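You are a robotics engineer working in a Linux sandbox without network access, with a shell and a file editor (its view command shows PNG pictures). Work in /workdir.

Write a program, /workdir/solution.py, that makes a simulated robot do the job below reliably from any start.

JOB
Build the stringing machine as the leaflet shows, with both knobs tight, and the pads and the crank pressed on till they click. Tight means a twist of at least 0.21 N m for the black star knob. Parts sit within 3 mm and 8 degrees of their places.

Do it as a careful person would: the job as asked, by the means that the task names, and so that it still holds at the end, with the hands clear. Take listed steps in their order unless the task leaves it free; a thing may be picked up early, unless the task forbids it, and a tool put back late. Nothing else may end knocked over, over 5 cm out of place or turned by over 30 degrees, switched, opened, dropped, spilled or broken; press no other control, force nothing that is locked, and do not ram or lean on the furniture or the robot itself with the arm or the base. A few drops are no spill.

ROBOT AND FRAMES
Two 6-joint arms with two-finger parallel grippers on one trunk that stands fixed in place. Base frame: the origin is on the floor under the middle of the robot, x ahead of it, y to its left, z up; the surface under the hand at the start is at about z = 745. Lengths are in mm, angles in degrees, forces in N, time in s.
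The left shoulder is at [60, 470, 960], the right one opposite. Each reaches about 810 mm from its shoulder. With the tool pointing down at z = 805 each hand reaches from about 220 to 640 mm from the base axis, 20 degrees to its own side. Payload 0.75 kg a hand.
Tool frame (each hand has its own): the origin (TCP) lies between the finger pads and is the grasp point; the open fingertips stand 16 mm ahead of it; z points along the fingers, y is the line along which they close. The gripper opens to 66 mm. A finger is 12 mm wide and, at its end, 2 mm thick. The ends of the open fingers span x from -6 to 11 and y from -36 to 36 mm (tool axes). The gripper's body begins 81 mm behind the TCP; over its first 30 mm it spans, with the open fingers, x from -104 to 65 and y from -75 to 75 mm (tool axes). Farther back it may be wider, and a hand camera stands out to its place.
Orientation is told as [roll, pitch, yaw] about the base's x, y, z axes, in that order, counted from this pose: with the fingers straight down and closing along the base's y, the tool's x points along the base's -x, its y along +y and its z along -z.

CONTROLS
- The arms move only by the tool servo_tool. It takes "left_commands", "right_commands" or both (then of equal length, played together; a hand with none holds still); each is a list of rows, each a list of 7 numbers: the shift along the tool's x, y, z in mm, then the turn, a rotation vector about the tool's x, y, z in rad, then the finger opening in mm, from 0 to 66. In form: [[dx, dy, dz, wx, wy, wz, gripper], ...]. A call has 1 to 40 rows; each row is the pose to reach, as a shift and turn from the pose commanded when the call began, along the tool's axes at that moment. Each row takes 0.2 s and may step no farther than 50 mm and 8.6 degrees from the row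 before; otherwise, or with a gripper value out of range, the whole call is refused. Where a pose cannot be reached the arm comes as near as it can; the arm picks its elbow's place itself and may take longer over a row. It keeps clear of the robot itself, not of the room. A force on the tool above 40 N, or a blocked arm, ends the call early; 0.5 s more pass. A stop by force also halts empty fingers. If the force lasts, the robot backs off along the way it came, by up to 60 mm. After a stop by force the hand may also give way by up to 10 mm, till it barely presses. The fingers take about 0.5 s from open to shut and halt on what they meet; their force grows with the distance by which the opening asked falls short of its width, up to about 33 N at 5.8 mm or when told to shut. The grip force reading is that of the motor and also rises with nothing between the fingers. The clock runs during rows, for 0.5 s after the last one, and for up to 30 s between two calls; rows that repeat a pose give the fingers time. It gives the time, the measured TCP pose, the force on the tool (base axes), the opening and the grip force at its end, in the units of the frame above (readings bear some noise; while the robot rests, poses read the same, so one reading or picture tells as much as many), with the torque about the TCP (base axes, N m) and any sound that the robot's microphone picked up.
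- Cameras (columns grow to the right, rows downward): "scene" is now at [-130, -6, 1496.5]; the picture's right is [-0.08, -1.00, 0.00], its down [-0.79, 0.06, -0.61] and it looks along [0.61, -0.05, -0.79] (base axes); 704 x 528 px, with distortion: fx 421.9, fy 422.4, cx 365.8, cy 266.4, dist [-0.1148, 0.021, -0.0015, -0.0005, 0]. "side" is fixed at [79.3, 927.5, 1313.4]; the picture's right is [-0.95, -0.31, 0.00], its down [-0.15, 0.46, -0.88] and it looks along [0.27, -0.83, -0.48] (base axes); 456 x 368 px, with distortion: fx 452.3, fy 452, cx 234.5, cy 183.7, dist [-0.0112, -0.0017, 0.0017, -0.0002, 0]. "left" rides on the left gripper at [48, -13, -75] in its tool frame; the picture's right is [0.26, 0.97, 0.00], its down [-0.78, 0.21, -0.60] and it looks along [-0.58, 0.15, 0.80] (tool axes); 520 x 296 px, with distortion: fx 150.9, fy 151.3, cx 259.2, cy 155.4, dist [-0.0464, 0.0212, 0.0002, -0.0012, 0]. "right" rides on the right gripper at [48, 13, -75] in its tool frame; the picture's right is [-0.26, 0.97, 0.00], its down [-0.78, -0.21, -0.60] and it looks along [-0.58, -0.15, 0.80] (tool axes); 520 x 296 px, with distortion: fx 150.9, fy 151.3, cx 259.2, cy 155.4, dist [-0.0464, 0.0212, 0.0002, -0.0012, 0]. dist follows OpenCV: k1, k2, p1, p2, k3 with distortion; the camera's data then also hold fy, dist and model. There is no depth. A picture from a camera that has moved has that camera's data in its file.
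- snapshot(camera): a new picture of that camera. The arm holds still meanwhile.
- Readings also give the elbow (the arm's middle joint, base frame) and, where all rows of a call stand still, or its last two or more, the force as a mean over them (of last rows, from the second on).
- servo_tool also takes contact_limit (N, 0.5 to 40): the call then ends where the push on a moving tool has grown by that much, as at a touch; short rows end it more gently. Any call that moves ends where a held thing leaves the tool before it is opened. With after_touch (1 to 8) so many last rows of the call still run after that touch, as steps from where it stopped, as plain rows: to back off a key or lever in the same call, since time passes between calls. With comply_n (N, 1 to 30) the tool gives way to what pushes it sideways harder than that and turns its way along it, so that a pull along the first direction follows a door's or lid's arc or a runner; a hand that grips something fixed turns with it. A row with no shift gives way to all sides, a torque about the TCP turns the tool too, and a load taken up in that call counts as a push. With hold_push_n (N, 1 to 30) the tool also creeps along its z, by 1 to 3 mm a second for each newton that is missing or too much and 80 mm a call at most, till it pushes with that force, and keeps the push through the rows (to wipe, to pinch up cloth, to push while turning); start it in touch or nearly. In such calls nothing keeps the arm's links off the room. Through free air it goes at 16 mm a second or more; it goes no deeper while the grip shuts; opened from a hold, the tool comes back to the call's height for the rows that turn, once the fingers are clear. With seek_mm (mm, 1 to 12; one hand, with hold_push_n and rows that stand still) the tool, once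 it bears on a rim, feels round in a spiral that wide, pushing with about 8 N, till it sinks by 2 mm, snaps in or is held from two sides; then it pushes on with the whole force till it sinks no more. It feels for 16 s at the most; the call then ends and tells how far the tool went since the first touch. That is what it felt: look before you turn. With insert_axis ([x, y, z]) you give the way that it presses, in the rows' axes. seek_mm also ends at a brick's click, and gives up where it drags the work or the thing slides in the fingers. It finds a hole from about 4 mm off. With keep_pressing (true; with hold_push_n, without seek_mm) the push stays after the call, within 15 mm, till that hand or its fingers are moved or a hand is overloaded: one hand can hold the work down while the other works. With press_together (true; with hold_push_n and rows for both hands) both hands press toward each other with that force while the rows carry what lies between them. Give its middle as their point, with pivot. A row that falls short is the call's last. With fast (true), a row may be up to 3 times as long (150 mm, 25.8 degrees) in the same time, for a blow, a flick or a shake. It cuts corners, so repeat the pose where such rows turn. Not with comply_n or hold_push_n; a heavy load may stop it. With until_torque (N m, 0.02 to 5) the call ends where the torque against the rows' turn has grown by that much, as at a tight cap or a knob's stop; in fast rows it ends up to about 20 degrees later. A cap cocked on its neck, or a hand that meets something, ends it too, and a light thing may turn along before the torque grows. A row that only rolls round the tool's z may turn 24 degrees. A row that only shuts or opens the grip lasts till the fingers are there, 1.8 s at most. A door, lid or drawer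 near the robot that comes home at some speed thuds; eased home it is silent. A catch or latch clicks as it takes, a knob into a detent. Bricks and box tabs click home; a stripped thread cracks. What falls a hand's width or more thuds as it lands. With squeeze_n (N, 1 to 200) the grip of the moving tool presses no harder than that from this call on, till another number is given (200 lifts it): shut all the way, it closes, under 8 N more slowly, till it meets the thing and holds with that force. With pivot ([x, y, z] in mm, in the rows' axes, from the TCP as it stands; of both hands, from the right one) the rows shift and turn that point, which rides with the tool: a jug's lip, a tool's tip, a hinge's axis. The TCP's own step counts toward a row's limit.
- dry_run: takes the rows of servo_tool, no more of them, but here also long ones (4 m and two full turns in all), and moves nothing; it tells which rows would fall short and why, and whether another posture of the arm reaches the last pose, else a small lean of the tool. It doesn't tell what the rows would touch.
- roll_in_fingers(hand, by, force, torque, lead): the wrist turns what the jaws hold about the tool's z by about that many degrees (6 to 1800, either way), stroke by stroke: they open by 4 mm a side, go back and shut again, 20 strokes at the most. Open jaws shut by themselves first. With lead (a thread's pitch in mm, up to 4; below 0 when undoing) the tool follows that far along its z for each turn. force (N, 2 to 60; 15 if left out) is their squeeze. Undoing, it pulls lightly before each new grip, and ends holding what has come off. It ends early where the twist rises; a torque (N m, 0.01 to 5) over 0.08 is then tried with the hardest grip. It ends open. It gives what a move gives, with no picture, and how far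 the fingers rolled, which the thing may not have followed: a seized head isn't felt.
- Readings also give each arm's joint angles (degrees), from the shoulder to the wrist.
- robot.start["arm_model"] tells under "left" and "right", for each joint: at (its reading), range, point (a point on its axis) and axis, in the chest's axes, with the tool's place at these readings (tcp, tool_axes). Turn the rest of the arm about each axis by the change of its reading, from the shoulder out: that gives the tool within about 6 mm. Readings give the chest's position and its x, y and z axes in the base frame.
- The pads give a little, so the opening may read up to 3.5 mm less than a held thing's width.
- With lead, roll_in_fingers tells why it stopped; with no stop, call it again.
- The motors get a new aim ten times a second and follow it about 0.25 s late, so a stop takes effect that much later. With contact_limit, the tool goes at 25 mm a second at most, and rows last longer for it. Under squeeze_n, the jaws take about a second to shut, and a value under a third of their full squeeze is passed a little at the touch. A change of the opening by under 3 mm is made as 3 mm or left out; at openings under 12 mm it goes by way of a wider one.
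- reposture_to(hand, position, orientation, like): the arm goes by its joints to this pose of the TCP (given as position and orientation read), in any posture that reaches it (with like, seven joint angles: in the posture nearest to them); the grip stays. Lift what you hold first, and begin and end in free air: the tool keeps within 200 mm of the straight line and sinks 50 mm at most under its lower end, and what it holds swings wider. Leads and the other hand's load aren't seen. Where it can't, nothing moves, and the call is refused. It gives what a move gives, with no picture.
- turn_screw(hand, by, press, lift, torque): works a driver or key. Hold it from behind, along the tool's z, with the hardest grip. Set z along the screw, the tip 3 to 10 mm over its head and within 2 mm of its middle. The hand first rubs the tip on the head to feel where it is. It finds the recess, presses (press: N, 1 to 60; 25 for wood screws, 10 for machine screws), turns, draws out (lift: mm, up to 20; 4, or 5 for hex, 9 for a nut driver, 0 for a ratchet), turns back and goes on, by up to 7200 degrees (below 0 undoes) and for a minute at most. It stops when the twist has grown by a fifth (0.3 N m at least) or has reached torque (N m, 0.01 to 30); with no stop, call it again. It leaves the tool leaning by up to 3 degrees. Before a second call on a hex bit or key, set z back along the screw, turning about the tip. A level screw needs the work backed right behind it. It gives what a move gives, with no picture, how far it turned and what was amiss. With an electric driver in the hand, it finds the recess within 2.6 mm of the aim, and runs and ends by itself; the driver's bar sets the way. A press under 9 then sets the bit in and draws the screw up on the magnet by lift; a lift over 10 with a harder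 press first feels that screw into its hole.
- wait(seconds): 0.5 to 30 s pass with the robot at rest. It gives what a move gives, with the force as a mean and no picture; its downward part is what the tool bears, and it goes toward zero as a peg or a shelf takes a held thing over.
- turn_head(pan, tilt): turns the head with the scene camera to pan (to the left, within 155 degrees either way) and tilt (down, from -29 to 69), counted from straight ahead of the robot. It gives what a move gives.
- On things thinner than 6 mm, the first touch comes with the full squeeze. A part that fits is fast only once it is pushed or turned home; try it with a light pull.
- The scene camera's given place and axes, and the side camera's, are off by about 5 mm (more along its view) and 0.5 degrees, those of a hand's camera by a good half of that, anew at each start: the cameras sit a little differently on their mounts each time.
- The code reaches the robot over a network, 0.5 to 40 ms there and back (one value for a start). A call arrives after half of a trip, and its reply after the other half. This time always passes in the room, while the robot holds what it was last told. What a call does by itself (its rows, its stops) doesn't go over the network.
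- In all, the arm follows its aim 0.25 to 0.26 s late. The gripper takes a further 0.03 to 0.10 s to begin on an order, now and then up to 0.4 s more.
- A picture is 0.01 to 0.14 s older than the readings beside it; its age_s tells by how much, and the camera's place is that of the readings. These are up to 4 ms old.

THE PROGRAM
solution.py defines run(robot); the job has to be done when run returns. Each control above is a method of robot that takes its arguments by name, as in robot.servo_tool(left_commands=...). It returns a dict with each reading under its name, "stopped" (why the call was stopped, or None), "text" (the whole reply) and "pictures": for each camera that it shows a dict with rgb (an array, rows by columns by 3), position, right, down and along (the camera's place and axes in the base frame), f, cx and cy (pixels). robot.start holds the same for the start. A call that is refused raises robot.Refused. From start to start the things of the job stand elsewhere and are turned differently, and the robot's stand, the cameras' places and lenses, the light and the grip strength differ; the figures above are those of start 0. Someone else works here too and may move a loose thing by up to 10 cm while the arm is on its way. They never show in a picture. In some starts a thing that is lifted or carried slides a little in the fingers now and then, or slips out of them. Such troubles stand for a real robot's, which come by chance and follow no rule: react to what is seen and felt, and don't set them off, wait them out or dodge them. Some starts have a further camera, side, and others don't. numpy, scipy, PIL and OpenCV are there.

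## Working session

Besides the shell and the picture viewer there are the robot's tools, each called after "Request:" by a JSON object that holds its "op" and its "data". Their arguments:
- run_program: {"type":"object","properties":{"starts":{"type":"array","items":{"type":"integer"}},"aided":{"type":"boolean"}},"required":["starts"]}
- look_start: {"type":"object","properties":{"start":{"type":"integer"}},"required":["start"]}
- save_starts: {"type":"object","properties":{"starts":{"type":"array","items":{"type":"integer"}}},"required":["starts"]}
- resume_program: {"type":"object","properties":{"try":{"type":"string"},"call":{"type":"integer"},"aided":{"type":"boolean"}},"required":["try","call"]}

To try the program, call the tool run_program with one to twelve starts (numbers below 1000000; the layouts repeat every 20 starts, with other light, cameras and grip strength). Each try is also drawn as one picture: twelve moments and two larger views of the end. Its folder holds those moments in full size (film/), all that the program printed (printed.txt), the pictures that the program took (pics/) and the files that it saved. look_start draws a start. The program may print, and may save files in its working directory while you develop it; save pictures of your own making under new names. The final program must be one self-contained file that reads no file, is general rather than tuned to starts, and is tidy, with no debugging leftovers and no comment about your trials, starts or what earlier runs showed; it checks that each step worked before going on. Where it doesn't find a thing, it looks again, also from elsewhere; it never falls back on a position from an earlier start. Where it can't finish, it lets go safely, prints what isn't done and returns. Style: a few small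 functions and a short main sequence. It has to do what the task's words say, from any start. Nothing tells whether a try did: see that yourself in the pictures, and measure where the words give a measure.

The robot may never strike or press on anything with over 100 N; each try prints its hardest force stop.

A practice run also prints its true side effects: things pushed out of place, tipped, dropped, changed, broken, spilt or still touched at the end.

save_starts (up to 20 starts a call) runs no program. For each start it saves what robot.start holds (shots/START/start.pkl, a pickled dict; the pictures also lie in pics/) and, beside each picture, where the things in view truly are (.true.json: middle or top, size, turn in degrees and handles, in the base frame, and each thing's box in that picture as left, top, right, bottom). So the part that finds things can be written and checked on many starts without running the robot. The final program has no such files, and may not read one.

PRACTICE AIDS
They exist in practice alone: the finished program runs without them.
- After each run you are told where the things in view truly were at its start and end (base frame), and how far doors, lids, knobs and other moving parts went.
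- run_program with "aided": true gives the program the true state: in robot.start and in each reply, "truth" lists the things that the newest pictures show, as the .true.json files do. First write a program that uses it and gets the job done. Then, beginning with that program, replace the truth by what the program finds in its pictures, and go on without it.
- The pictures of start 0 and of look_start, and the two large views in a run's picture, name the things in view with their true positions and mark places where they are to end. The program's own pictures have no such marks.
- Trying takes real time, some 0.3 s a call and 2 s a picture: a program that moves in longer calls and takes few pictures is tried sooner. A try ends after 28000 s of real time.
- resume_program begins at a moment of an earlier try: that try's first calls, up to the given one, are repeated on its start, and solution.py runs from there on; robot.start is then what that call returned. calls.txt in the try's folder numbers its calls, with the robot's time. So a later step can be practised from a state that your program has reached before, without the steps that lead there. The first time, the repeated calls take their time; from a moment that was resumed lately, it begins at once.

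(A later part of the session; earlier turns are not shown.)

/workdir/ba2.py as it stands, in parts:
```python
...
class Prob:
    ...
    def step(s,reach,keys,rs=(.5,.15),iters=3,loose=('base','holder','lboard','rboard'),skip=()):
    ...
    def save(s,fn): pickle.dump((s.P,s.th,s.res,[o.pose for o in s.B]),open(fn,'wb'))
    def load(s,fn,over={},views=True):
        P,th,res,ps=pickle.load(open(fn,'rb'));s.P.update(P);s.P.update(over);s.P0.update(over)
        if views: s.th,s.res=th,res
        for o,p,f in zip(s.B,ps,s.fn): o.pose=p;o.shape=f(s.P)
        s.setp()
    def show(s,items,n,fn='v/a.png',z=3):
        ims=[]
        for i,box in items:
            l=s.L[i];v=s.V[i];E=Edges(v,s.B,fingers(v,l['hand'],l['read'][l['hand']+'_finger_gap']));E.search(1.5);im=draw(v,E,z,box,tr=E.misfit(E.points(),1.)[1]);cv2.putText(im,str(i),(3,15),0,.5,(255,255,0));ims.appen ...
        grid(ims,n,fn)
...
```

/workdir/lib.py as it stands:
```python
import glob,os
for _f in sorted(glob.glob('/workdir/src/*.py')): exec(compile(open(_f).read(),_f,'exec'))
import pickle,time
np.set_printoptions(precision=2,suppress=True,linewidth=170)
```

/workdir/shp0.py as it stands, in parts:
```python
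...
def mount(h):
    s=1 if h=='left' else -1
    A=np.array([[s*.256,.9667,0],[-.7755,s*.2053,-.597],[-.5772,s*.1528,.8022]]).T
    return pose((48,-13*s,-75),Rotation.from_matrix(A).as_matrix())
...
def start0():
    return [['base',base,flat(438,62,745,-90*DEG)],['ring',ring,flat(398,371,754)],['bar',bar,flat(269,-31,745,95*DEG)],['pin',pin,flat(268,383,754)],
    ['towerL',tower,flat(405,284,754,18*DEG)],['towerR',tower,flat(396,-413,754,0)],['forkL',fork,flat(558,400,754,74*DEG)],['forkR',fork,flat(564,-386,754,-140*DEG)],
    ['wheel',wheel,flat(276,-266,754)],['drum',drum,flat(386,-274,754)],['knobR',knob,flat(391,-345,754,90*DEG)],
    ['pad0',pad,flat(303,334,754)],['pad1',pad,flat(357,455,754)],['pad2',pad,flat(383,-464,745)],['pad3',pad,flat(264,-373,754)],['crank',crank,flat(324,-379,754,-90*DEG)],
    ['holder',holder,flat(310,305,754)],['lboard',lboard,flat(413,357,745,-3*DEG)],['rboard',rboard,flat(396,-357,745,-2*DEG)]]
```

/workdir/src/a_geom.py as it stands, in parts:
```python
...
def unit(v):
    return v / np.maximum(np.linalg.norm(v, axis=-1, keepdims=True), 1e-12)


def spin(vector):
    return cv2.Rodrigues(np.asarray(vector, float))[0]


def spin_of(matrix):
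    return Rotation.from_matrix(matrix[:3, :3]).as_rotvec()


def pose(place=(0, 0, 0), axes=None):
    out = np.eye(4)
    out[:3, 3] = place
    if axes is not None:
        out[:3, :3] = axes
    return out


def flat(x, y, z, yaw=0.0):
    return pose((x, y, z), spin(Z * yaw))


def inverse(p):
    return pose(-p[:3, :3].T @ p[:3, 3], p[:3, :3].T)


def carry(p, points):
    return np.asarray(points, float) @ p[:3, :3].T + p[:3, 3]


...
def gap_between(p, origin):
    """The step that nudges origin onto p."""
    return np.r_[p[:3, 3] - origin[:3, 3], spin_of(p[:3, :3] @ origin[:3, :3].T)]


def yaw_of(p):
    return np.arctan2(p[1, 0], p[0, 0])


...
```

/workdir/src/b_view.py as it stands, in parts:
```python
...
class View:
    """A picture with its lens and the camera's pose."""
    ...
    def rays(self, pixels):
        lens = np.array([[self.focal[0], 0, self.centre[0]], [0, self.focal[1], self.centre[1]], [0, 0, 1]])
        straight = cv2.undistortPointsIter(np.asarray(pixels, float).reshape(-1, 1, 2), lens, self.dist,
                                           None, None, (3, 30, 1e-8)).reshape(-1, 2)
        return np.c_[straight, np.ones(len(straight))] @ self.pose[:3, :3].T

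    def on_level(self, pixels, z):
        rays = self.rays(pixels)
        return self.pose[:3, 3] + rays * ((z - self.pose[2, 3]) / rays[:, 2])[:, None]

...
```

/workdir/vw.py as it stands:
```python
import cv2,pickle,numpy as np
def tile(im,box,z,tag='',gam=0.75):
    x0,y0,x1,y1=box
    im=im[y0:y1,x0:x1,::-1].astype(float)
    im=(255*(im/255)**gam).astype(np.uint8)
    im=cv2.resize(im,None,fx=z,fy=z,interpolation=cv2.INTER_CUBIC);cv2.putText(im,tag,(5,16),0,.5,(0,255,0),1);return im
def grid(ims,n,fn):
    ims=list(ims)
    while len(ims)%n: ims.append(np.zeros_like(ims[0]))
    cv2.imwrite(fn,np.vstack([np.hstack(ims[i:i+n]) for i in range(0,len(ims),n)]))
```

View /workdir/v/a.png

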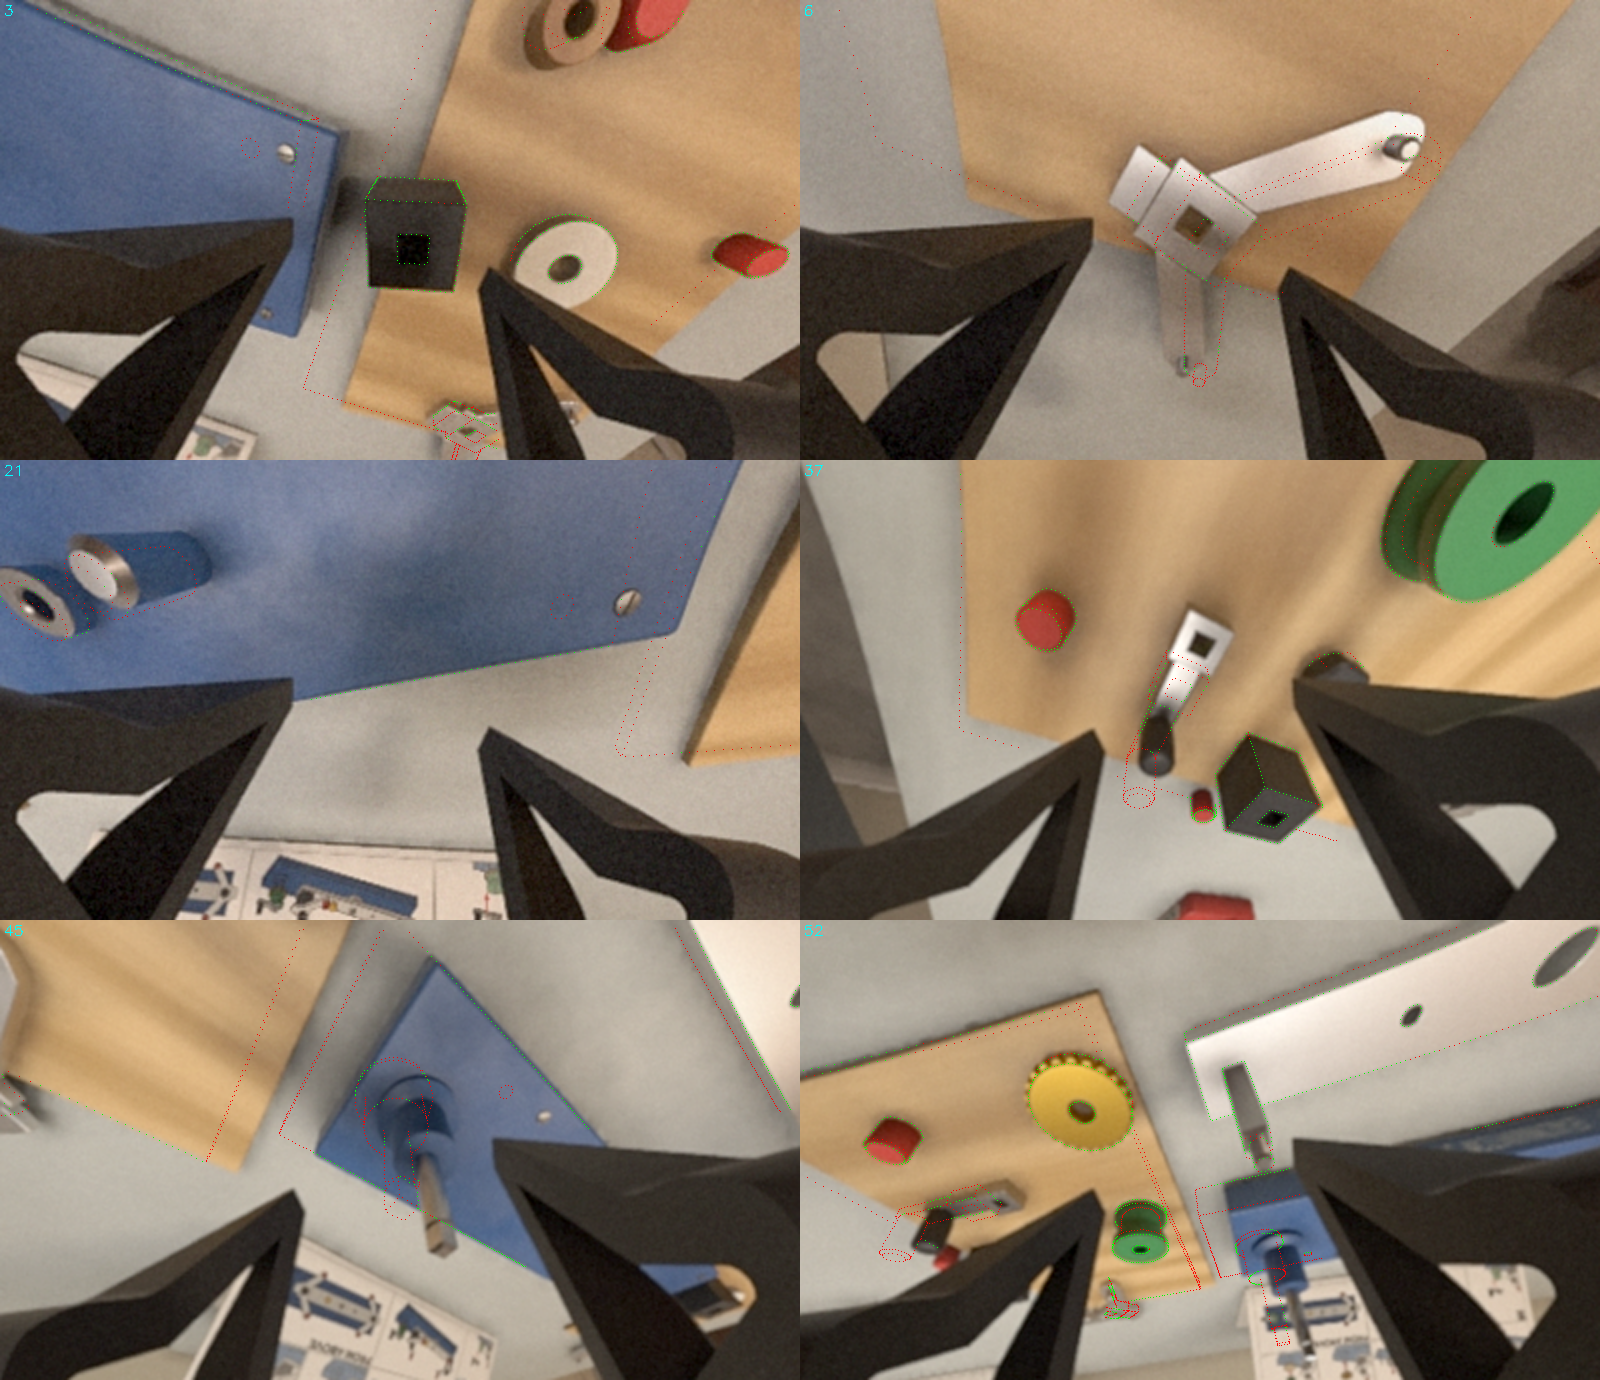

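```bash
cd /workdir; cat > t1.py <<'E'
from ba2 import *
L=pickle.load(open('runs/004_start0/log.pkl','rb'))[:54]
p=Prob(L,start0(),P0);p.load('s1.pkl')
org={3:(0,0),6:(800,0),21:(0,460),37:(800,460),45:(0,920),52:(800,920)}
def px(i,u,v): return [(u-org[i][0]+.5)/2-.5+60,(v-org[i][1]+.5)/2-.5]
def bp(n,i,u,v,z,T=np.eye(4)): print(n,carry(inverse(T),p.V[i].on_level([px(i,u,v)],z))[0].round(1))
def tri(n,obs,T=np.eye(4)):
    A=np.zeros((3,3));b=np.zeros(3)
    for i,u,v in obs:
        d=unit(p.V[i].rays([px(i,u,v)])[0]);M=np.eye(3)-np.outer(d,d);A+=M;b+=M@p.V[i].pose[:3,3]
    print(n,carry(inverse(T),np.linalg.solve(A,b)).round(1))
T=p.B[0].pose
tri('farleft corner',[(3,297,337),(21,678,630)],T)
tri('farleft screw',[(3,265,313),(21,627,602)],T)
tri('near right corner',[(45,436,966),(52,1231,1213)],T)
tri('spindle top',[(45,443,1246),(52,1307,1356)],T)
for z in (773,775):
    bp('nl',3,340,133,z,T);bp('fl',3,297,337,z,T);bp('screw',3,286,153,z,T);bp('screw',21,627,602,z,T);bp('nr',45,436,966,z,T);bp('fr',45,316,1152,z,T);bp('screw',45,544,1116,z,T);bp('flange',45,412,1118,z+3,T);bp('pivfoot',21,195,560,z,T)
bp('lb',3,343,405,754);bp('lb',6,968,192,754);bp('lb',6,1345,305,754);bp('rb',37,968,712,754);bp('rb',45,238,1172,754);bp('rb',52,1100,992,754);bp('rb',52,1216,1282,754)
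T=p.B[6].pose
for z in (762,):
  for u,v in ((1183,158),(1257,214),(1210,281),(1136,230),(1193,223)): bp('hub',6,u,v,766,T)
  for u,v in ((1139,146),(1109,202),(1170,168),(1210,174),(1388,114),(1403,176),(1258,211),(1425,130),(1158,255),(1165,355),(1205,352),(1205,282)): bp('arm',6,u,v,z,T)
bp('pin',6,1410,149,776,T);bp('pin',6,1182,370,776,T)
T=p.B[15].pose
for u,v in ((1190,610),(1233,631),(1211,675),(1169,654),(1201,644)): bp('crhub',37,u,v,766,T)
bp('handle',37,1156,762,794,T)
E
python3 t1.py
```

```text
farleft corner [-178.3   56.4   33. ]
farleft screw [-158.1   42.5   35.9]
near right corner [260.  -58.8  31.1]
spindle top [225.   -3.5 132.8]
nl [-177.1  -61.2   28. ]
fl [-177.2   61.    28. ]
screw [-155.8  -45.3   28. ]
screw [-162.1   45.2   28. ]
nr [259.9 -58.8  28. ]
fr [259.9  58.8  28. ]
screw [157.5 -46.9  28. ]
flange [224.6   2.1  31. ]
pivfoot [-11.1  -1.5  28. ]
nl [-177.5  -61.5   30. ]
fl [-177.6   59.1   30. ]
screw [-156.5  -45.8   30. ]
screw [-161.1   44.5   30. ]
nr [260.3 -58.9  30. ]
fr [260.3  57.5  30. ]
screw [159.  -47.1  30. ]
flange [225.4   1.4  33. ]
pivfoot [-12.5  -1.3  30. ]
lb [579.8 285.5 754. ]
lb [581.6 285.8 754. ]
lb [571.5 483.9 754. ]
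rb [ 232.  -441.8  754. ]
rb [ 560.3 -235.4  754. ]
rb [ 230.9 -233.7  754. ]
rb [ 552.3 -233.9  754. ]
hub [-27.   20.3  12. ]
hub [10.1 20.8 12. ]
hub [ 13.6 -17.2  12. ]
hub [-27.9 -16.4  12. ]
hub [-9.3  1.4 12. ]
arm [-43.7  12.9   8. ]
arm [-43.9 -14.2   8. ]
arm [-29.3  13.3   8. ]
arm [-14.8  21.1   8. ]
arm [24.7 75.5  8. ]
arm [47.1 66.2  8. ]
arm [10.7 21.3  8. ]
arm [39.6 80.2  8. ]
arm [-13.4 -22.9   8. ]
arm [ 23.8 -77.    8. ]
arm [ 41.2 -59.6   8. ]
arm [ 13.2 -21.1   8. ]
pin [33.8 70.4 22. ]
pin [ 32.1 -67.8  22. ]
crhub [-34.5 -10.5  12. ]
crhub [-34.9   9.4  12. ]
crhub [-13.4  10.6  12. ]
crhub [-14.4 -10.9  12. ]
crhub [-24.2  -0.2  12. ]
handle [23.  -1.5 40. ]
```

```bash
cd /workdir; cat > t1.py <<'E'
from ba2 import *
L=pickle.load(open('runs/004_start0/log.pkl','rb'))[:54]
P0.update(rootx=5,rooty=8)
p=Prob(L,start0(),P0)
p.load('s1.pkl',dict(bx0=-166,bx1=271,bh=30,spx=236,s0=-148,s1=170,sy=45,sph=90,sqh=103,hubs=38,pinx=41,piny=70,tailx=-36,tailh=8,armh=8,rootx=3,rooty=11,armw=11,tipl=11,hx=48,lbx=165,lby=100,rbx=165,rby=104))
def mv(i,T): p.B[i].pose=p.B[i].guess=T
mv(0,p.B[0].pose@pose((-11.5,0,0)))
for i in (6,7): mv(i,p.B[i].pose@pose((-8,0,0)))
mv(15,p.B[15].pose@pose((-24.3,0,0)))
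mv(17,flat(412,375,745,-3*DEG));mv(18,flat(396,-338,745,0))
for r in (8,6,4,3): p.step(r,['lbx','lby','rbx','rby'],rs=(.3,.1))
keys=[k for k in p.P if k not in('barl','barw','tows','ringr','drr','headr','padr','towh','studh','cra0')]
for r in (4,3,3,2,2,1.5,1.5): p.step(r,keys,rs=(.5,.15))
print(' '.join('%s=%.1f(%.1f)'%(k,p.P[k],p.sd.get(k,0)) for k in p.P))
for n,b in zip(p.names,p.B): print(n,b.pose[:3,3].round(1),round(yaw_of(b.pose)/DEG,1),end='; ')
print(p.th,p.res.std(0)/[1,1,1,DEG,DEG,DEG])
p.save('s2.pkl')
c=(190,45,340,195)
p.show([(6,(190,30,390,200)),(7,(170,0,370,170)),(8,(150,40,350,210)),(21,(50,10,250,180)),(24,(120,0,320,170)),(37,(170,40,370,210)),(38,(170,40,370,210)),(45,(170,10,370,180)),(47,(170,30,370,200))],3,z=3)
E
python3 t1.py
```

```text
reach 8 score 12166 rms 1.05
reach 6 score 12919 rms 0.86
reach 4 score 13598 rms 0.68
reach 3 score 14279 rms 0.57
reach 4 score 15962 rms 0.58
reach 3 score 16906 rms 0.48
reach 3 score 17294 rms 0.47
reach 2 score 17623 rms 0.37
reach 2 score 17679 rms 0.37
reach 1.5 score 17736 rms 0.31
reach 1.5 score 17602 rms 0.31
bx0=-165.1(0.2) bx1=273.4(0.2) bw=59.3(0.0) bh=33.5(0.1) pivr=7.8(0.1) pivh=35.7(0.1) pivc=-0.1(0.1) bushx=59.7(0.2) bushr=10.7(0.1) bushh=11.9(0.1) bushi=4.2(0.1) spx=236.4(0.2) flr=23.2(0.1) flh=6.2(0.1) colr=15.1(0.1) colh=33.9(0.3) spr=5.4(0.1) sph=89.3(0.1) sqs=7.8(0.2) sqh=99.8(0.2) s0=-146.1(0.2) s1=172.8(0.2) sy=44.8(0.1) sr=3.2(0.1) ringr=27.0(0.0) ringh=11.7(0.1) ringi=8.3(0.1) barl=170.0(0.0) barw=24.0(0.0) barh=13.8(0.1) bari=8.2(0.1) barx=59.9(0.1) barj=4.3(0.1) postx=150.0(0.1) posts=11.7(0.1) posth=66.9(0.2) studr=3.5(0.1) studh=82.0(0.0) tows=40.0(0.0) towh=45.0(0.0) towi=13.1(0.1) hubs=40.1(0.1) hubh=8.8(0.1) hubi=13.2(0.2) armh=9.0(0.1) armw=12.6(0.0) pinx=42.2(0.1) piny=70.5(0.1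) pinr=3.9(0.0) pinh=20.0(0.1) tailx=-35.7(0.1) tailw=14.1(0.1) tailh=9.1(0.1) tipl=9.8(0.1) knobr=15.4(0.1) knobz=5.1(0.2) knobh=21.5(0.1) bossr=9.0(0.2) padr=9.0(0.0) padh=19.8(0.1) padc=1.4(0.0) headr=10.0(0.0) headz=22.5(0.1) headh=41.0(0.1) headc=0.6(0.1) shr=3.8(0.1) whr=25.6(0.0) whh=10.5(0.1) whi=7.1(0.1) drr=22.0(0.0) drh=33.8(0.1) drf=0.3(0.1) drc=15.1(0.2) dri=6.0(0.1) crs=21.4(0.1) crh=12.6(0.1) cri=9.0(0.1) crw=6.5(0.1) cra0=0.0(0.0) cra1=9.4(0.2) crl=59.5(0.3) hx=50.4(0.1) hr=8.1(0.1) hh=38.5(0.2) hc=0.4(0.1) holr=10.6(0.1) holh=23.8(0.2) holi=5.7(0.1) lbx=164.7(0.1) lby=99.6(0.1) rbx=164.7(0.1) rby=104.6(0.0) rootx=3.0(5.0) rooty=11.0(5.0)
base [435.9  74.5 745. ] -90.0; ring [398.4 371.  754. ] -0.1; bar [268.9 -31.1 745. ] 94.6; pin [267.9 383.  754. ] -0.0; towerL [404.9 283.9 754. ] 18.0; towerR [ 396. -413.  754.] 0.1; forkL [556.4 391.8 754. ] 73.9; forkR [ 572.2 -380.   754. ] -140.3; wheel [ 275.9 -265.9  754. ] -0.0; drum [ 386.2 -273.9  754. ] -0.0; knobR [ 391. -345.  754.] 89.8; pad0 [302.8 334.  754. ] 0.0; pad1 [357.  455.3 754. ] 0.1; pad2 [ 383.  -464.1  745. ] -0.0; pad3 [ 263.9 -373.1  754. ] -0.1; crank [ 323.9 -354.8  754. ] -90.0; holder [311.1 303.8 754. ] 0.5; lboard [417.3 378.7 745. ] 2.3; rboard [ 396.3 -339.8  745. ] -0.0; {'left': array([-1.2,  0.8, -0.4,  3.5, -0.4,  1.1, -0. ,  0. ,  0.2,  0. ,  0.2,  2.8, -1.7,  0. , -0. , -0.4, -2.8,  3.2,  1.7, -0.3, -0.2]), 'right': array([-0.2, -0.1,  0.1,  0.9, -2. , -2.2,  0. , -0.1, -0.3, -0.3, -0.8,  1.2,  0.4,  0.1, -0.4, -0.4, -6.8, -1.2, -0.7,  0.2,  0.1])} [0.3 0.2 0.3 0.1 0.1 0.1]
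```

View /workdir/v/a.png

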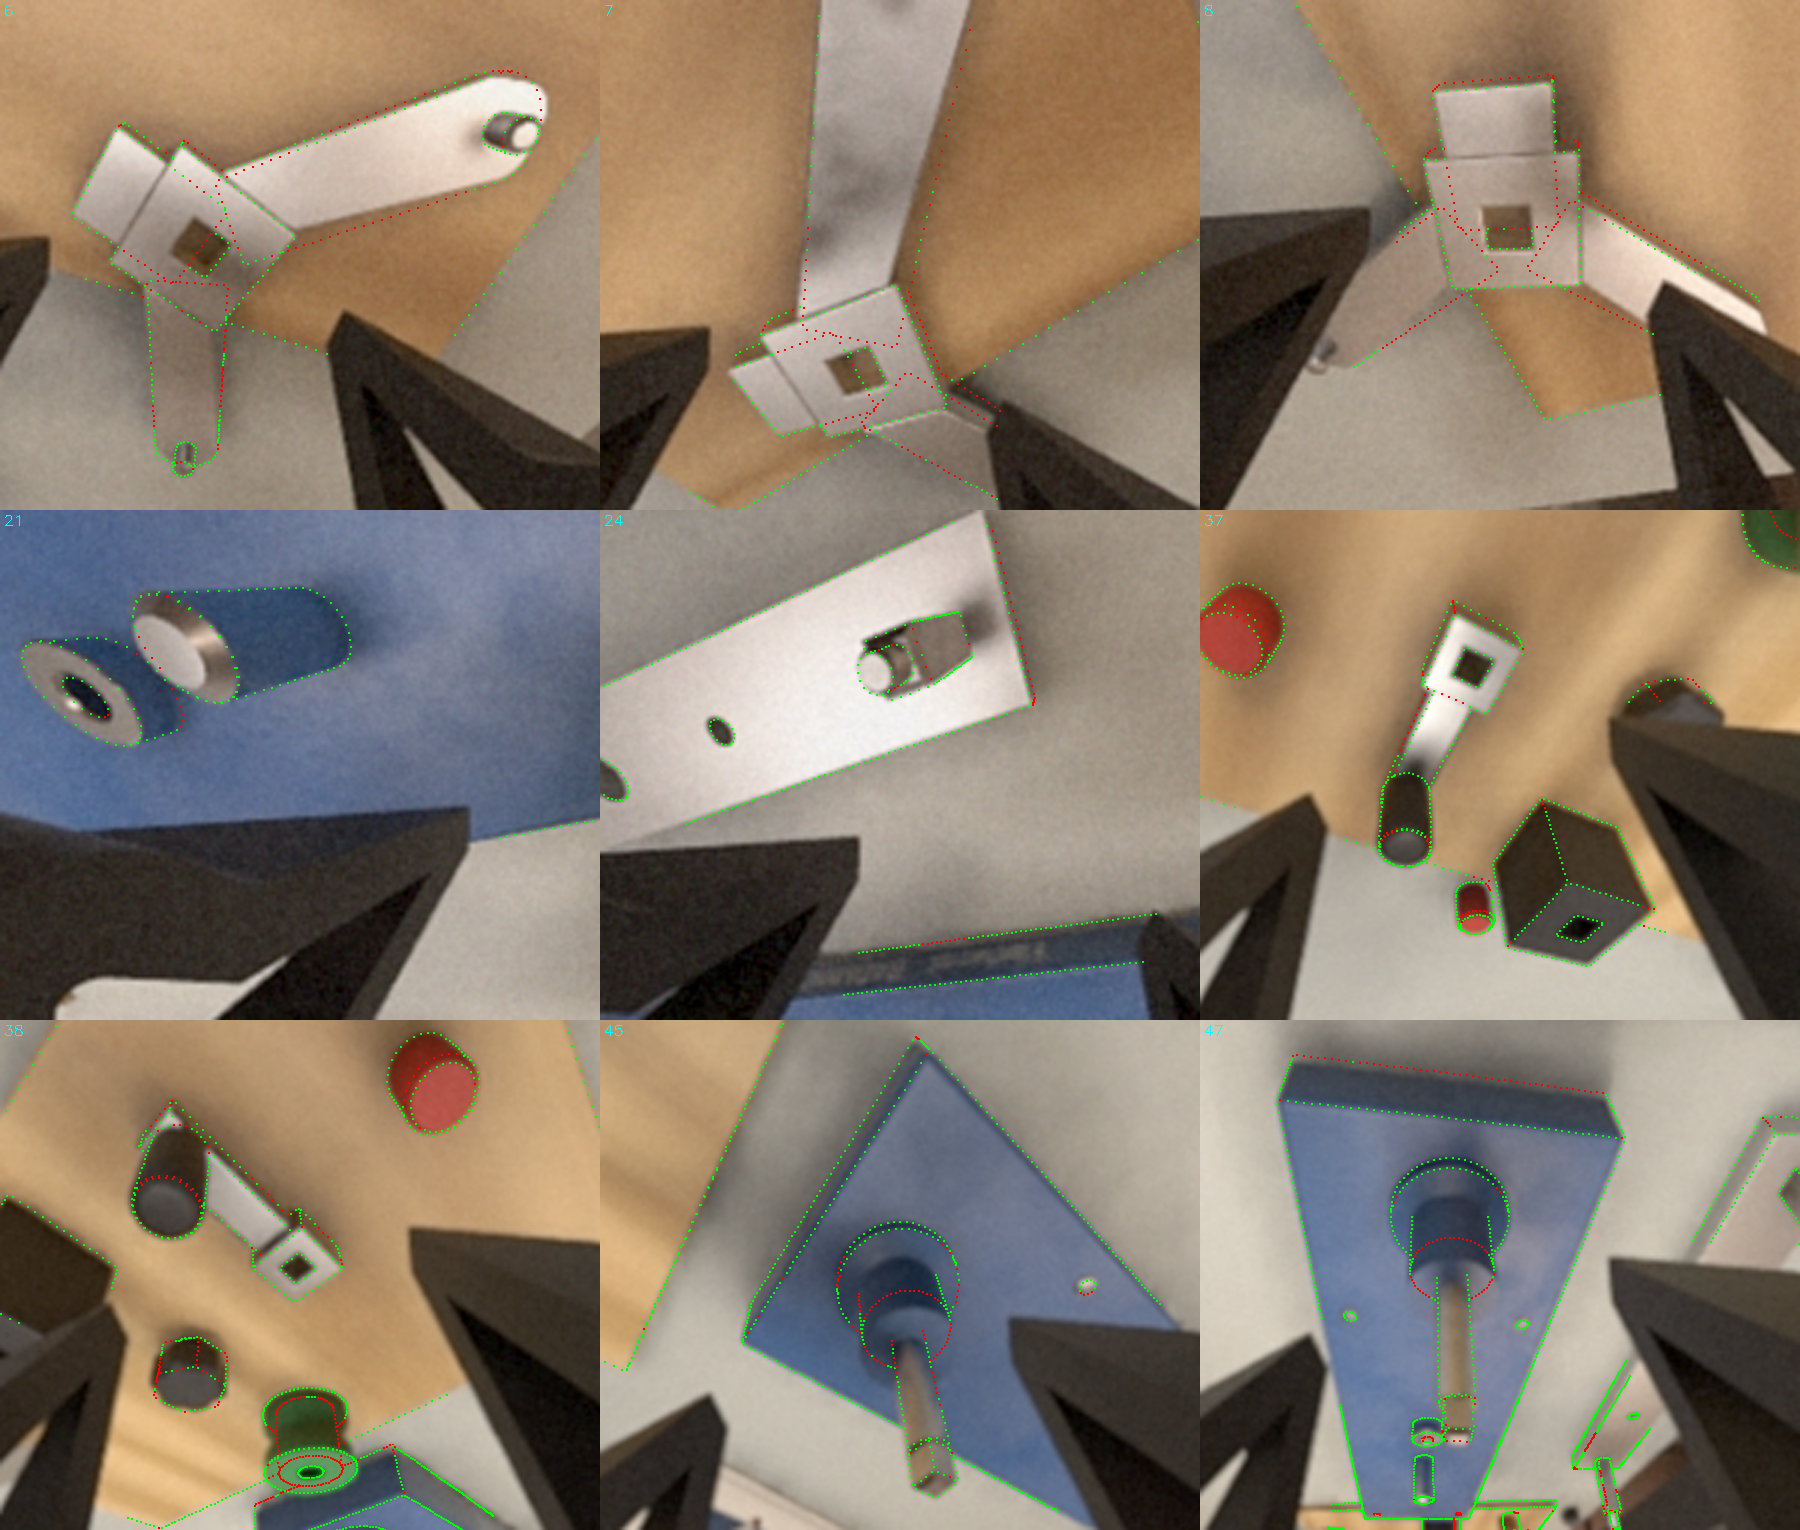

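```bash
cd /workdir
cat > src/c_kin.py <<'E'


# ---------------------------------------------------------------- the arms' kinematics

HAND_LENGTH = 199.7
LINKS = np.array([[0, 0, 0], [60, 0, 300], [0, 0, 0], [0, 0, 300], [0, 0, 0], [0, 0, HAND_LENGTH]])
JOINT_RANGE = np.array([[-175, -104, 2, -175, -105, -175], [175, 70, 178, 175, 126, 175]]) * DEG
POINTING_DOWN = np.diag([-1.0, 1, -1])


def shoulder(side):
    """side is 1 for the left arm and -1 for the right."""
    return np.array([60, 470 * side, 960.0])


def chain(side, joints):
    """The tool's pose, and each joint's axis and a point on it."""
    axes, points, turn, place = [], [], np.eye(3), shoulder(side)
    for axis, angle, link in zip((-side * Z, Y, Y, -side * Z, Y, -side * Z), joints, LINKS):
        axes.append(turn @ axis)
        points.append(place)
        turn = turn @ spin(axis * angle)
        place = place + turn @ link
    return pose(place, turn), np.array(axes), np.array(points)


def joints_for(side, tool):
    """The elbow-up joint angles for a tool pose; out of reach, those of the stretched arm."""
    wrist = tool[:3, 3] - HAND_LENGTH * tool[:3, 2] - shoulder(side)
    azimuth, reach = np.arctan2(wrist[1], wrist[0]), np.hypot(wrist[0], wrist[1])
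    upper, crook = np.hypot(60, 300), np.arctan2(60, 300)
    bend = np.arccos(np.clip((wrist @ wrist - upper ** 2 - 300 ** 2) / (600 * upper), -1, 1))
    lift = np.arctan2(reach, wrist[2]) - np.arctan2(300 * np.sin(bend), upper + 300 * np.cos(bend))
    rest = (spin(Z * azimuth) @ spin(Y * (lift + bend))).T @ tool[:3, :3]
    return np.array([-side * azimuth, lift - crook, bend + crook, -side * np.arctan2(rest[1, 2], rest[0, 2]),
                     np.arccos(np.clip(rest[2, 2], -1, 1)), -side * np.arctan2(rest[2, 1], -rest[2, 0])])


def joint_steps(side, joints, point):
    """The step (6 x 6) that a point riding with the hand makes for each joint's turn."""
    _, axes, points = chain(side, joints)
    return np.c_[np.cross(axes, point - points), axes].T


def pose_as_read(position, orientation):
    return pose(position, Rotation.from_euler("xyz", orientation, degrees=True).as_matrix() @ POINTING_DOWN)


def camera_mount(side):
    axes = np.array([[side * 0.256, 0.9667, 0], [-0.7755, side * 0.2053, -0.597], [-0.5772, side * 0.1528, 0.8022]])
    return pose((48, -13 * side, -75), Rotation.from_matrix(axes.T).as_matrix())
E
sed -i 's/chain(/chain0(/g' ba.py ba2.py
cat > t1.py <<'E'
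from lib import *
L=pickle.load(open('runs/004_start0/log.pkl','rb'))
prev=None
for i,l in enumerate(L[:48]):
    if 19<=i<30: continue
    h=l['hand'];s=1 if h=='left' else -1;r=l['read'];q=r[h+'_joint angles'];q=np.radians(q[:2]+q[3:])
    T=pose_as_read(r[h+'_position'],r[h+'_orientation']);qi=joints_for(s,T);qc=joints_for(s,pose(*l['cmd']))
    v=View(l['pic'])
    F=np.r_[r[h+'_mean force'],np.array(r[h+'_ft_torque'])*1000];tau=joint_steps(s,q,T[:3,3]).T@F/1000
    print(i,'fk',gap_between(T,chain(s,q)[0])[:3].round(1),'cam',gap_between(v.told,T@camera_mount(s))[:3].round(1),'q-qc',((q-qc)/DEG).round(1),'tau',tau.round(2))
E
python3 t1.py
```

```text
0 fk [-0.1  0.3  0.4] cam [-0.   0.4 -0.5] q-qc [-0.1 -0.1 -0.6  1.2  0.2 -0.9] tau [-0.2  -1.42 -1.48 -0.24 -0.28 -0.11]
1 fk [-0.7 -0.1  0.1] cam [ 0.8  0.  -0.2] q-qc [ 0.2  1.  -0.5  2.1  0.1 -1.6] tau [-0.05  0.33 -2.58  0.18 -1.5   0.04]
2 fk [0.1 0.4 0.3] cam [ 0.1 -0.3 -0.5] q-qc [-0.3 -0.2  0.2  1.7 -0.2 -2. ] tau [-0.44  0.5   3.04 -0.13  1.53 -0.16]
3 fk [0.2 0.2 0.7] cam [-0.   0.1 -0.6] q-qc [ 0.  -0.1 -0.8  1.   0.4 -0.8] tau [-0.27 -1.52 -1.51 -0.25 -0.26 -0.12]
4 fk [-0.1  0.1  0.1] cam [ 0.5  0.1 -0.4] q-qc [ 0.4  0.8 -0.4  1.1  0.  -0.4] tau [-0.02  0.04 -3.06  0.27 -1.76  0.12]
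5 fk [-0.  -0.   0.2] cam [-0.   0.4 -0.3] q-qc [-0.2 -0.4  0.6  0.9 -0.3 -0.7] tau [-0.46  0.64  3.2  -0.    1.67 -0.11]
6 fk [-0.6  0.1 -0.1] cam [ 0.1  0.3 -0.2] q-qc [-0.   0.2 -0.8  1.   0.3 -0.4] tau [-0.32 -1.88 -1.57 -0.21 -0.33 -0.08]
7 fk [-0.3  0.1  0.4] cam [ 0.4  0.1 -0.4] q-qc [ 0.4  1.7 -0.4  1.3  0.  -0.1] tau [-0.3   0.11 -3.63  0.14 -2.46  0.07]
8 fk [-0.4 -0.2  0.1] cam [ 0.1  0.  -0.4] q-qc [-0.3  0.1  0.4  1.6 -0.3 -0.9] tau [-0.55  0.63  3.28  0.04  2.01 -0.04]
9 fk [-0.8  0.  -0.1] cam [ 0.1  0.3 -0.2] q-qc [-0.4 -0.1 -0.3  1.9 -0.1 -1.6] tau [-0.24 -1.25 -1.43 -0.03 -0.26  0.06]
10 fk [-0.4 -0.1  0.2] cam [ 0.6  0.  -0.5] q-qc [ 0.6  0.9 -0.3  2.1 -0.  -1.2] tau [ 0.01 -0.09 -2.49  0.26 -1.31  0.04]
11 fk [-0.7  0.2 -0.3] cam [-0.1 -0.1 -0.4] q-qc [-0.1 -0.3  0.5  2.2 -0.7 -1.8] tau [-0.53  0.53  2.74 -0.03  1.32 -0.04]
12 fk [-0.6  0.4 -0.2] cam [ 0.2  0.1 -0.7] q-qc [-0.4 -0.5 -0.2  1.3 -0.4 -1.4] tau [-0.11 -0.99 -1.46 -0.28 -0.26 -0.16]
13 fk [-0.5 -0.1 -0.4] cam [ 0.5  0.1 -0.4] q-qc [ 0.4  0.2 -0.3  1.7 -0.  -1.1] tau [ 0.07 -0.33 -2.56  0.27 -1.31  0.04]
14 fk [-0.6  0.7 -0.4] cam [ 0.   0.  -0.5] q-qc [-0.5 -0.8  0.5  1.1 -0.6 -1.3] tau [-0.6   0.67  2.55 -0.03  1.33  0.01]
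15 fk [-0.2  0.   0.1] cam [ 0.2  0.4 -0.6] q-qc [-0.1 -0.8 -0.4  1.1  0.2 -1.2] tau [-0.18 -1.16 -1.33 -0.3  -0.23 -0.18]
16 fk [-0.6  0.6 -0.2] cam [ 0.2  0.2 -0.7] q-qc [ 0.4  0.5 -0.6  0.9  0.1 -0.1] tau [ 0.19  0.01 -2.61  0.17 -1.29 -0.  ]
17 fk [-0.7  0.5 -0.2] cam [ 0.3 -0.  -0.5] q-qc [-0.2 -0.7  0.2  1.1 -0.2 -0.9] tau [-0.53  0.5   2.67  0.    1.44 -0.03]
18 fk [0.1 0.1 0.1] cam [ 0.1  0.1 -0.4] q-qc [-0.5 -0.7 -0.4  0.7  0.2 -1.1] tau [-0.21 -1.   -1.33 -0.31 -0.25 -0.15]
30 fk [-0.3 -0.4  0.2] cam [-0.3 -1.4  0.1] q-qc [-0.4 -0.6 -1.1  0.1  0.8 -0.5] tau [-0.27 -1.14 -1.18 -0.28 -0.2  -0.12]
31 fk [-0.1 -0.7 -0. ] cam [-0.4 -1.   0.5] q-qc [-0.6 -0.4 -0.   0.4  0.2 -1. ] tau [-0.55  0.41  2.65  0.03  1.44 -0.02]
32 fk [-0.6 -0.3  0.2] cam [-0.2 -1.3  0.4] q-qc [ 0.2  0.4 -0.8  0.3  0.3 -0.2] tau [ 0.34  0.24 -2.08  0.2  -1.09  0.05]
33 fk [-0.6 -0.  -0.1] cam [-0.5 -1.3  0.5] q-qc [-0.4 -0.2 -0.8  0.2  0.3 -0.5] tau [-0.22 -1.4  -1.31 -0.3  -0.25 -0.17]
34 fk [-0.1  0.2  0.6] cam [-0.5 -1.3  0.2] q-qc [-0.4 -0.1 -0.2  0.8  0.4 -0.7] tau [-0.6   0.6   3.02 -0.01  1.62 -0.07]
35 fk [-0.9 -0.1 -0. ] cam [-0.2 -1.2  0.5] q-qc [ 0.2  0.5 -0.4  0.4  0.3 -0.2] tau [ 0.34  0.72 -0.55  0.15 -0.56  0.05]
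36 fk [-0.6 -0.1 -0.3] cam [-0.5 -1.5  0.3] q-qc [-0.3 -0.1 -1.1  0.6  0.6 -0.8] tau [-0.14 -1.04 -1.23 -0.32 -0.22 -0.17]
37 fk [-0.4 -0.7  0.1] cam [-0.7 -1.1  0.1] q-qc [-0.3 -0.1 -0.7  0.9  0.2 -0.9] tau [-0.22 -0.52 -1.21 -0.21 -0.54 -0.04]
38 fk [-0.3  0.3 -0.1] cam [ 0.1 -1.7  0.4] q-qc [ 0.3 -0.1  0.2  1.1  0.1 -0.9] tau [0.65 0.56 2.57 0.1  1.24 0.06]
39 fk [-0.9 -0.   0.1] cam [-0.3 -1.1  0.1] q-qc [-0.2 -0.3 -0.7  0.5  0.2 -0.5] tau [-0.31 -1.29 -1.32 -0.24 -0.23 -0.12]
40 fk [-0.3 -0.8 -0.1] cam [-0.7 -0.9  0.4] q-qc [-0.3  0.  -0.5  0.8  0.1 -1.1] tau [-0.28 -0.34 -0.8  -0.2  -0.36 -0.05]
41 fk [-0.1 -0.1  0.4] cam [-0.2 -1.4  0.4] q-qc [ 0.5 -0.1  0.1  0.3  0.4  0.3] tau [0.6  0.64 2.66 0.06 1.3  0.06]
42 fk [-0.5  0.4 -0.2] cam [-0.5 -1.4  0.4] q-qc [-0.3 -0.5 -0.1  0.7  0.3 -0.5] tau [-0.27 -1.6  -1.28 -0.14 -0.26 -0.01]
43 fk [-0.1  0.   0.5] cam [-0.6 -1.2  0.3] q-qc [-0.2  1.5 -0.8  1.   0.3 -1.1] tau [ 0.07  0.04 -3.58 -0.2  -2.57 -0.08]
44 fk [-0.9  0.6  0.2] cam [ 0.1 -1.4  0.3] q-qc [ 0.5 -0.   0.1  0.2  0.3  0.7] tau [0.69 0.74 3.46 0.04 2.12 0.08]
45 fk [-0.3 -0.1 -0.1] cam [-0.2 -1.3  0.4] q-qc [ 0.4  1.1 -0.7 -0.2  0.4  0.6] tau [ 0.22  0.21 -3.11  0.15 -2.09  0.08]
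46 fk [ 0.1 -0.3  0.3] cam [-0.4 -1.3  0.2] q-qc [-0.2  0.6 -0.4  0.2  0.1 -0.1] tau [-0.05 -0.07 -1.35 -0.18 -0.85 -0.07]
47 fk [-0.5 -0.2  0.5] cam [ 0.3 -1.1  0.1] q-qc [ 0.3 -0.1  0.1  0.1  0.1  0.2] tau [ 0.97  0.6   3.16 -0.23  1.95  0.07]
```

```bash
cd /workdir; cat > mk.sh <<'E'
#!/bin/bash
# mk.sh extra.py : solution.py = src/*.py + extra
cat src/*.py > solution.py; [ -n "$1" ] && cat "$1" >> solution.py; python3 -c "import ast;ast.parse(open('solution.py').read())"
E
chmod +x mk.sh; cat > x1.py <<'E'

np.set_printoptions(precision=2,suppress=True,linewidth=170)
def run(robot):
    h='right';s=-1
    def rd(r): return pose_as_read(r[h+'_position'],r[h+'_orientation'])
    def rows(Tc,Ts): 
        return [[float(x) for x in np.r_[(inverse(Tc)@T)[:3,3],spin_of(inverse(Tc)@T),66]] for T in Ts]
    print(robot.dry_run(right_commands=[[10,0,0,0,0,0,66]])['text'])
    print(robot.dry_run(right_commands=[[-400,0,0,0,0,0,66]]))
    for P in ([520,-250,900],[330,-400,880]):
        r=robot.reposture_to(hand=h,position=P,orientation=[0,0,0]);print(r['t'],r[h+'_position'],r[h+'_orientation'],r[h+'_contact_force'],[l for l in r['text'].split('\n') if not l.startswith(('t:','left','right','chest','head'))])
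        Tc=pose_as_read(P,[0,0,0]);q0=joints_for(s,Tc)
        def rep(tag,r,qc): print(tag,r['t'],'q-q0',(joints_for(s,rd(r))-q0)/DEG,'q-qc',(joints_for(s,rd(r))-qc)/DEG,'p',rd(r)[:3,3]-P,r[h+'_contact_force'],r['stopped'] or '')
        for w in (1,3,10): rep('wait',robot.wait(seconds=w),q0)
        for a in (0.3,.6,.9,1.2,1.5,2,2.5,3,2.5,2,1.5,1,.5,0,-.5,-1,-1.5,-2,0):
            q=q0+a*DEG*np.array([1,-1,1,1,1,1]);T=chain(s,q)[0]
            r=robot.servo_tool(right_commands=rows(Tc,[T,T]));Tc=T;rep('ramp%.1f'%a,r,q)
        D=np.array([.6,1.4,.9,.7,.7,.7])*DEG
        for rep_,n,amp in ((1,8,1.5),(2,8,1.5),(1,16,1.5),(2,12,1.3),(1,20,2.)):
            for sg in (1,-1):
                q=q0+sg*3*DEG*np.array([1,-1,1,1,1,1]);T=chain(s,q)[0]
                Tn=chain(s,q0)[0]
                r=robot.servo_tool(right_commands=rows(Tc,[chain(s,(q+q0)/2)[0],T,T,T,chain(s,(q+q0)/2)[0],Tn]));Tc=Tn
                Ts=[chain(s,q0+D*[1,1,-1,1,1,1]*amp*(1-k/n*.8)*(-1)**k)[0] for k in range(n) for j in range(rep_)]+[Tn]
                try: r=robot.servo_tool(right_commands=rows(Tc,Ts));rep(f'dither{rep_},{n},{amp}',r,q0)
                except robot.Refused as e: print(e)
E
./mk.sh x1.py
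```

```text
(no output)
```

Request:
{"op": "run_program", "data": {"starts": [1]}}

```text
start 1: the program ran to its end; ended at 186 s after 88 calls; force stops 0; side effects: none; picture: runs/005_start1/film.png
truly, at the start (base frame, mm): white bearing ring middle [271.0, 392.0, 758.0], turned -53.0 degrees; turntable bar middle [339.0, 0.0, 786.0], turned 106.0 degrees; yellow lock pin middle [313.0, 297.0, 775.0], turned 96.0 degrees; black tower middle [435.0, 438.0, 773.0], turned 83.0 degrees; support fork middle [638.0, 313.0, 763.0], turned -84.0 degrees; black tower middle [421.0, -475.0, 776.0], turned -59.0 degrees; support fork middle [597.0, -343.0, 765.0], turned -100.0 degrees; toothed wheel middle [320.0, -325.0, 759.0], turned 44.0 degrees; green string drum middle [435.0, -320.0, 771.0], turned 89.0 degrees; black star knob middle [464.0, 329.0, 765.0], turned 161.0 degrees; red side pad middle [370.0, 296.0, 764.0], turned -42.0 degrees; red side pad middle [309.0, 216.0, 755.0], turned 140.0 degrees; black star knob middle [451.0, -393.0, 765.0], turned 89.0 degrees; red side pad middle [278.0, -507.0, 754.0], turned -39.0 degrees; red side pad middle [311.0, -422.0, 764.0], turned -17.0 degrees; winding crank middle [370.0, -424.0, 774.0], turned -91.0 degrees
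truly, at the end (base frame, mm): white bearing ring middle [271.0, 392.0, 758.0], turned -53.0 degrees; turntable bar middle [339.0, 0.0, 786.0], turned 106.0 degrees; yellow lock pin middle [313.0, 297.0, 775.0], turned 96.0 degrees; black tower middle [435.0, 438.0, 773.0], turned 83.0 degrees; support fork middle [638.0, 313.0, 763.0], turned -84.0 degrees; black tower middle [421.0, -475.0, 776.0], turned -59.0 degrees; support fork middle [597.0, -343.0, 765.0], turned -100.0 degrees; toothed wheel middle [320.0, -325.0, 759.0], turned 44.0 degrees; green string drum middle [435.0, -320.0, 771.0], turned 89.0 degrees; black star knob middle [464.0, 329.0, 765.0], turned 161.0 degrees; red side pad middle [370.0, 296.0, 764.0], turned -42.0 degrees; red side pad middle [309.0, 216.0, 755.0], turned 140.0 degrees; black star knob middle [451.0, -393.0, 765.0], turned 89.0 degrees; red side pad middle [278.0, -507.0, 754.0], turned -39.0 degrees; red side pad middle [311.0, -422.0, 764.0], turned -17.0 degrees; winding crank middle [370.0, -424.0, 774.0], turned -91.0 degrees
[ 1.5  -0.78  1.84  1.    1.32  1.4 ] q-qc [0.5  0.22 0.84 0.   0.32 0.4 ] p [-17.9   5.4  -3.6] [-8.0, -0.4, 0.0] 
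ramp0.5 122.0 q-q0 [ 0.72 -0.28  1.24  0.53  0.58  0.59] q-qc [0.22 0.22 0.74 0.03 0.08 0.09] p [-10.9   2.2  -3.7] [-3.6, 1.0, 1.0] 
ramp0.0 122.9 q-q0 [0.23 0.2  0.84 0.15 0.17 0.33] q-qc [0.23 0.2  0.84 0.15 0.17 0.33] p [-6.7 -0.2 -4.4] [-7.7, -0.2, 0.9] 
ramp-0.5 123.8 q-q0 [-0.35  0.69  0.31 -0.4  -0.2  -0.5 ] q-qc [ 0.15  0.19  0.81  0.1   0.3  -0.  ] p [-1.6 -3.3 -4.6] [-6.6, -0.2, 0.2] 
ramp-1.0 124.7 q-q0 [-0.62  1.03  0.07 -0.93 -1.13 -0.53] q-qc [ 0.38  0.03  1.07  0.07 -0.13  0.47] p [ 3.3 -4.9 -5.3] [-6.7, 0.7, 0.5] 
ramp-1.5 125.6 q-q0 [-1.21  1.84 -0.64 -1.27 -1.49 -1.41] q-qc [0.29 0.34 0.86 0.23 0.01 0.09] p [ 8.9 -7.5 -6.4] [-7.6, -0.4, 1.2] 
ramp-2.0 126.6 q-q0 [-1.91  2.34 -1.14 -1.78 -1.93 -1.97] q-qc [0.09 0.34 0.86 0.22 0.07 0.03] p [ 14.  -11.3  -6.8] [-6.7, 0.2, 0.1] 
ramp0.0 127.5 q-q0 [-0.58  1.33  0.23 -0.32 -0.47 -0.58] q-qc [-0.58  1.33  0.23 -0.32 -0.47 -0.58] p [-0.9 -4.  -7.4] [8.7, 1.3, -3.2] 
dither1,8,1.5 131.7 q-q0 [ 0.09  0.64  0.59 -0.02 -0.09 -0.2 ] q-qc [ 0.09  0.64  0.59 -0.02 -0.09 -0.2 ] p [-4.5 -0.8 -5.5] [0.6, 0.9, -1.4] 
dither1,8,1.5 135.8 q-q0 [ 0.01  0.81  0.21  0.04 -0.1  -0.21] q-qc [ 0.01  0.81  0.21  0.04 -0.1  -0.21] p [-2.2 -0.4 -4.8] [-0.1, -0.5, -1.4] 
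dither2,8,1.5 141.4 q-q0 [-0.05  0.64  0.17  0.13 -0.01 -0.03] q-qc [-0.05  0.64  0.17  0.13 -0.01 -0.03] p [-2.  -0.4 -3.8] [4.0, 1.9, 0.5] 
dither2,8,1.5 147.2 q-q0 [-0.18  0.39  0.42  0.    0.02 -0.38] q-qc [-0.18  0.39  0.42  0.    0.02 -0.38] p [-3.1 -1.7 -3.6] [-2.3, 0.4, -0.3] 
dither1,16,1.5 152.8 q-q0 [ 0.14  0.72  0.42  0.04 -0.22  0.02] q-qc [ 0.14  0.72  0.42  0.04 -0.22  0.02] p [-3.2  0.  -5.2] [3.5, 2.0, -2.0] 
dither1,16,1.5 158.5 q-q0 [ 0.13  0.6   0.39 -0.21 -0.02 -0.04] q-qc [ 0.13  0.6   0.39 -0.21 -0.02 -0.04] p [-3.3 -0.8 -4.5] [0.1, -0.4, -2.0] 
dither2,12,1.3 165.7 q-q0 [ 0.19  0.48  0.66 -0.14  0.03  0.17] q-qc [ 0.19  0.48  0.66 -0.14  0.03  0.17] p [-5.2 -0.8 -5. ] [-0.3, 1.2, -2.3] 
dither2,12,1.3 173.0 q-q0 [ 0.09  0.49  0.5  -0.12 -0.14 -0.04] q-qc [ 0.09  0.49  0.5  -0.12 -0.14 -0.04] p [-3.5 -0.8 -4.4] [0.6, 0.5, -1.3] 
dither1,20,2.0 179.4 q-q0 [ 0.02  0.73  0.54  0.05  0.07 -0.01] q-qc [ 0.02  0.73  0.54  0.05  0.07 -0.01] p [-4.8 -1.  -5.7] [0.8, 1.8, -2.5] 
dither1,20,2.0 186.0 q-q0 [ 0.    0.53  0.64 -0.02 -0.04 -0.09] q-qc [ 0.    0.53  0.64 -0.02 -0.04 -0.09] p [-4.8 -1.3 -5.2] [-3.1, -0.4, -1.0]
```

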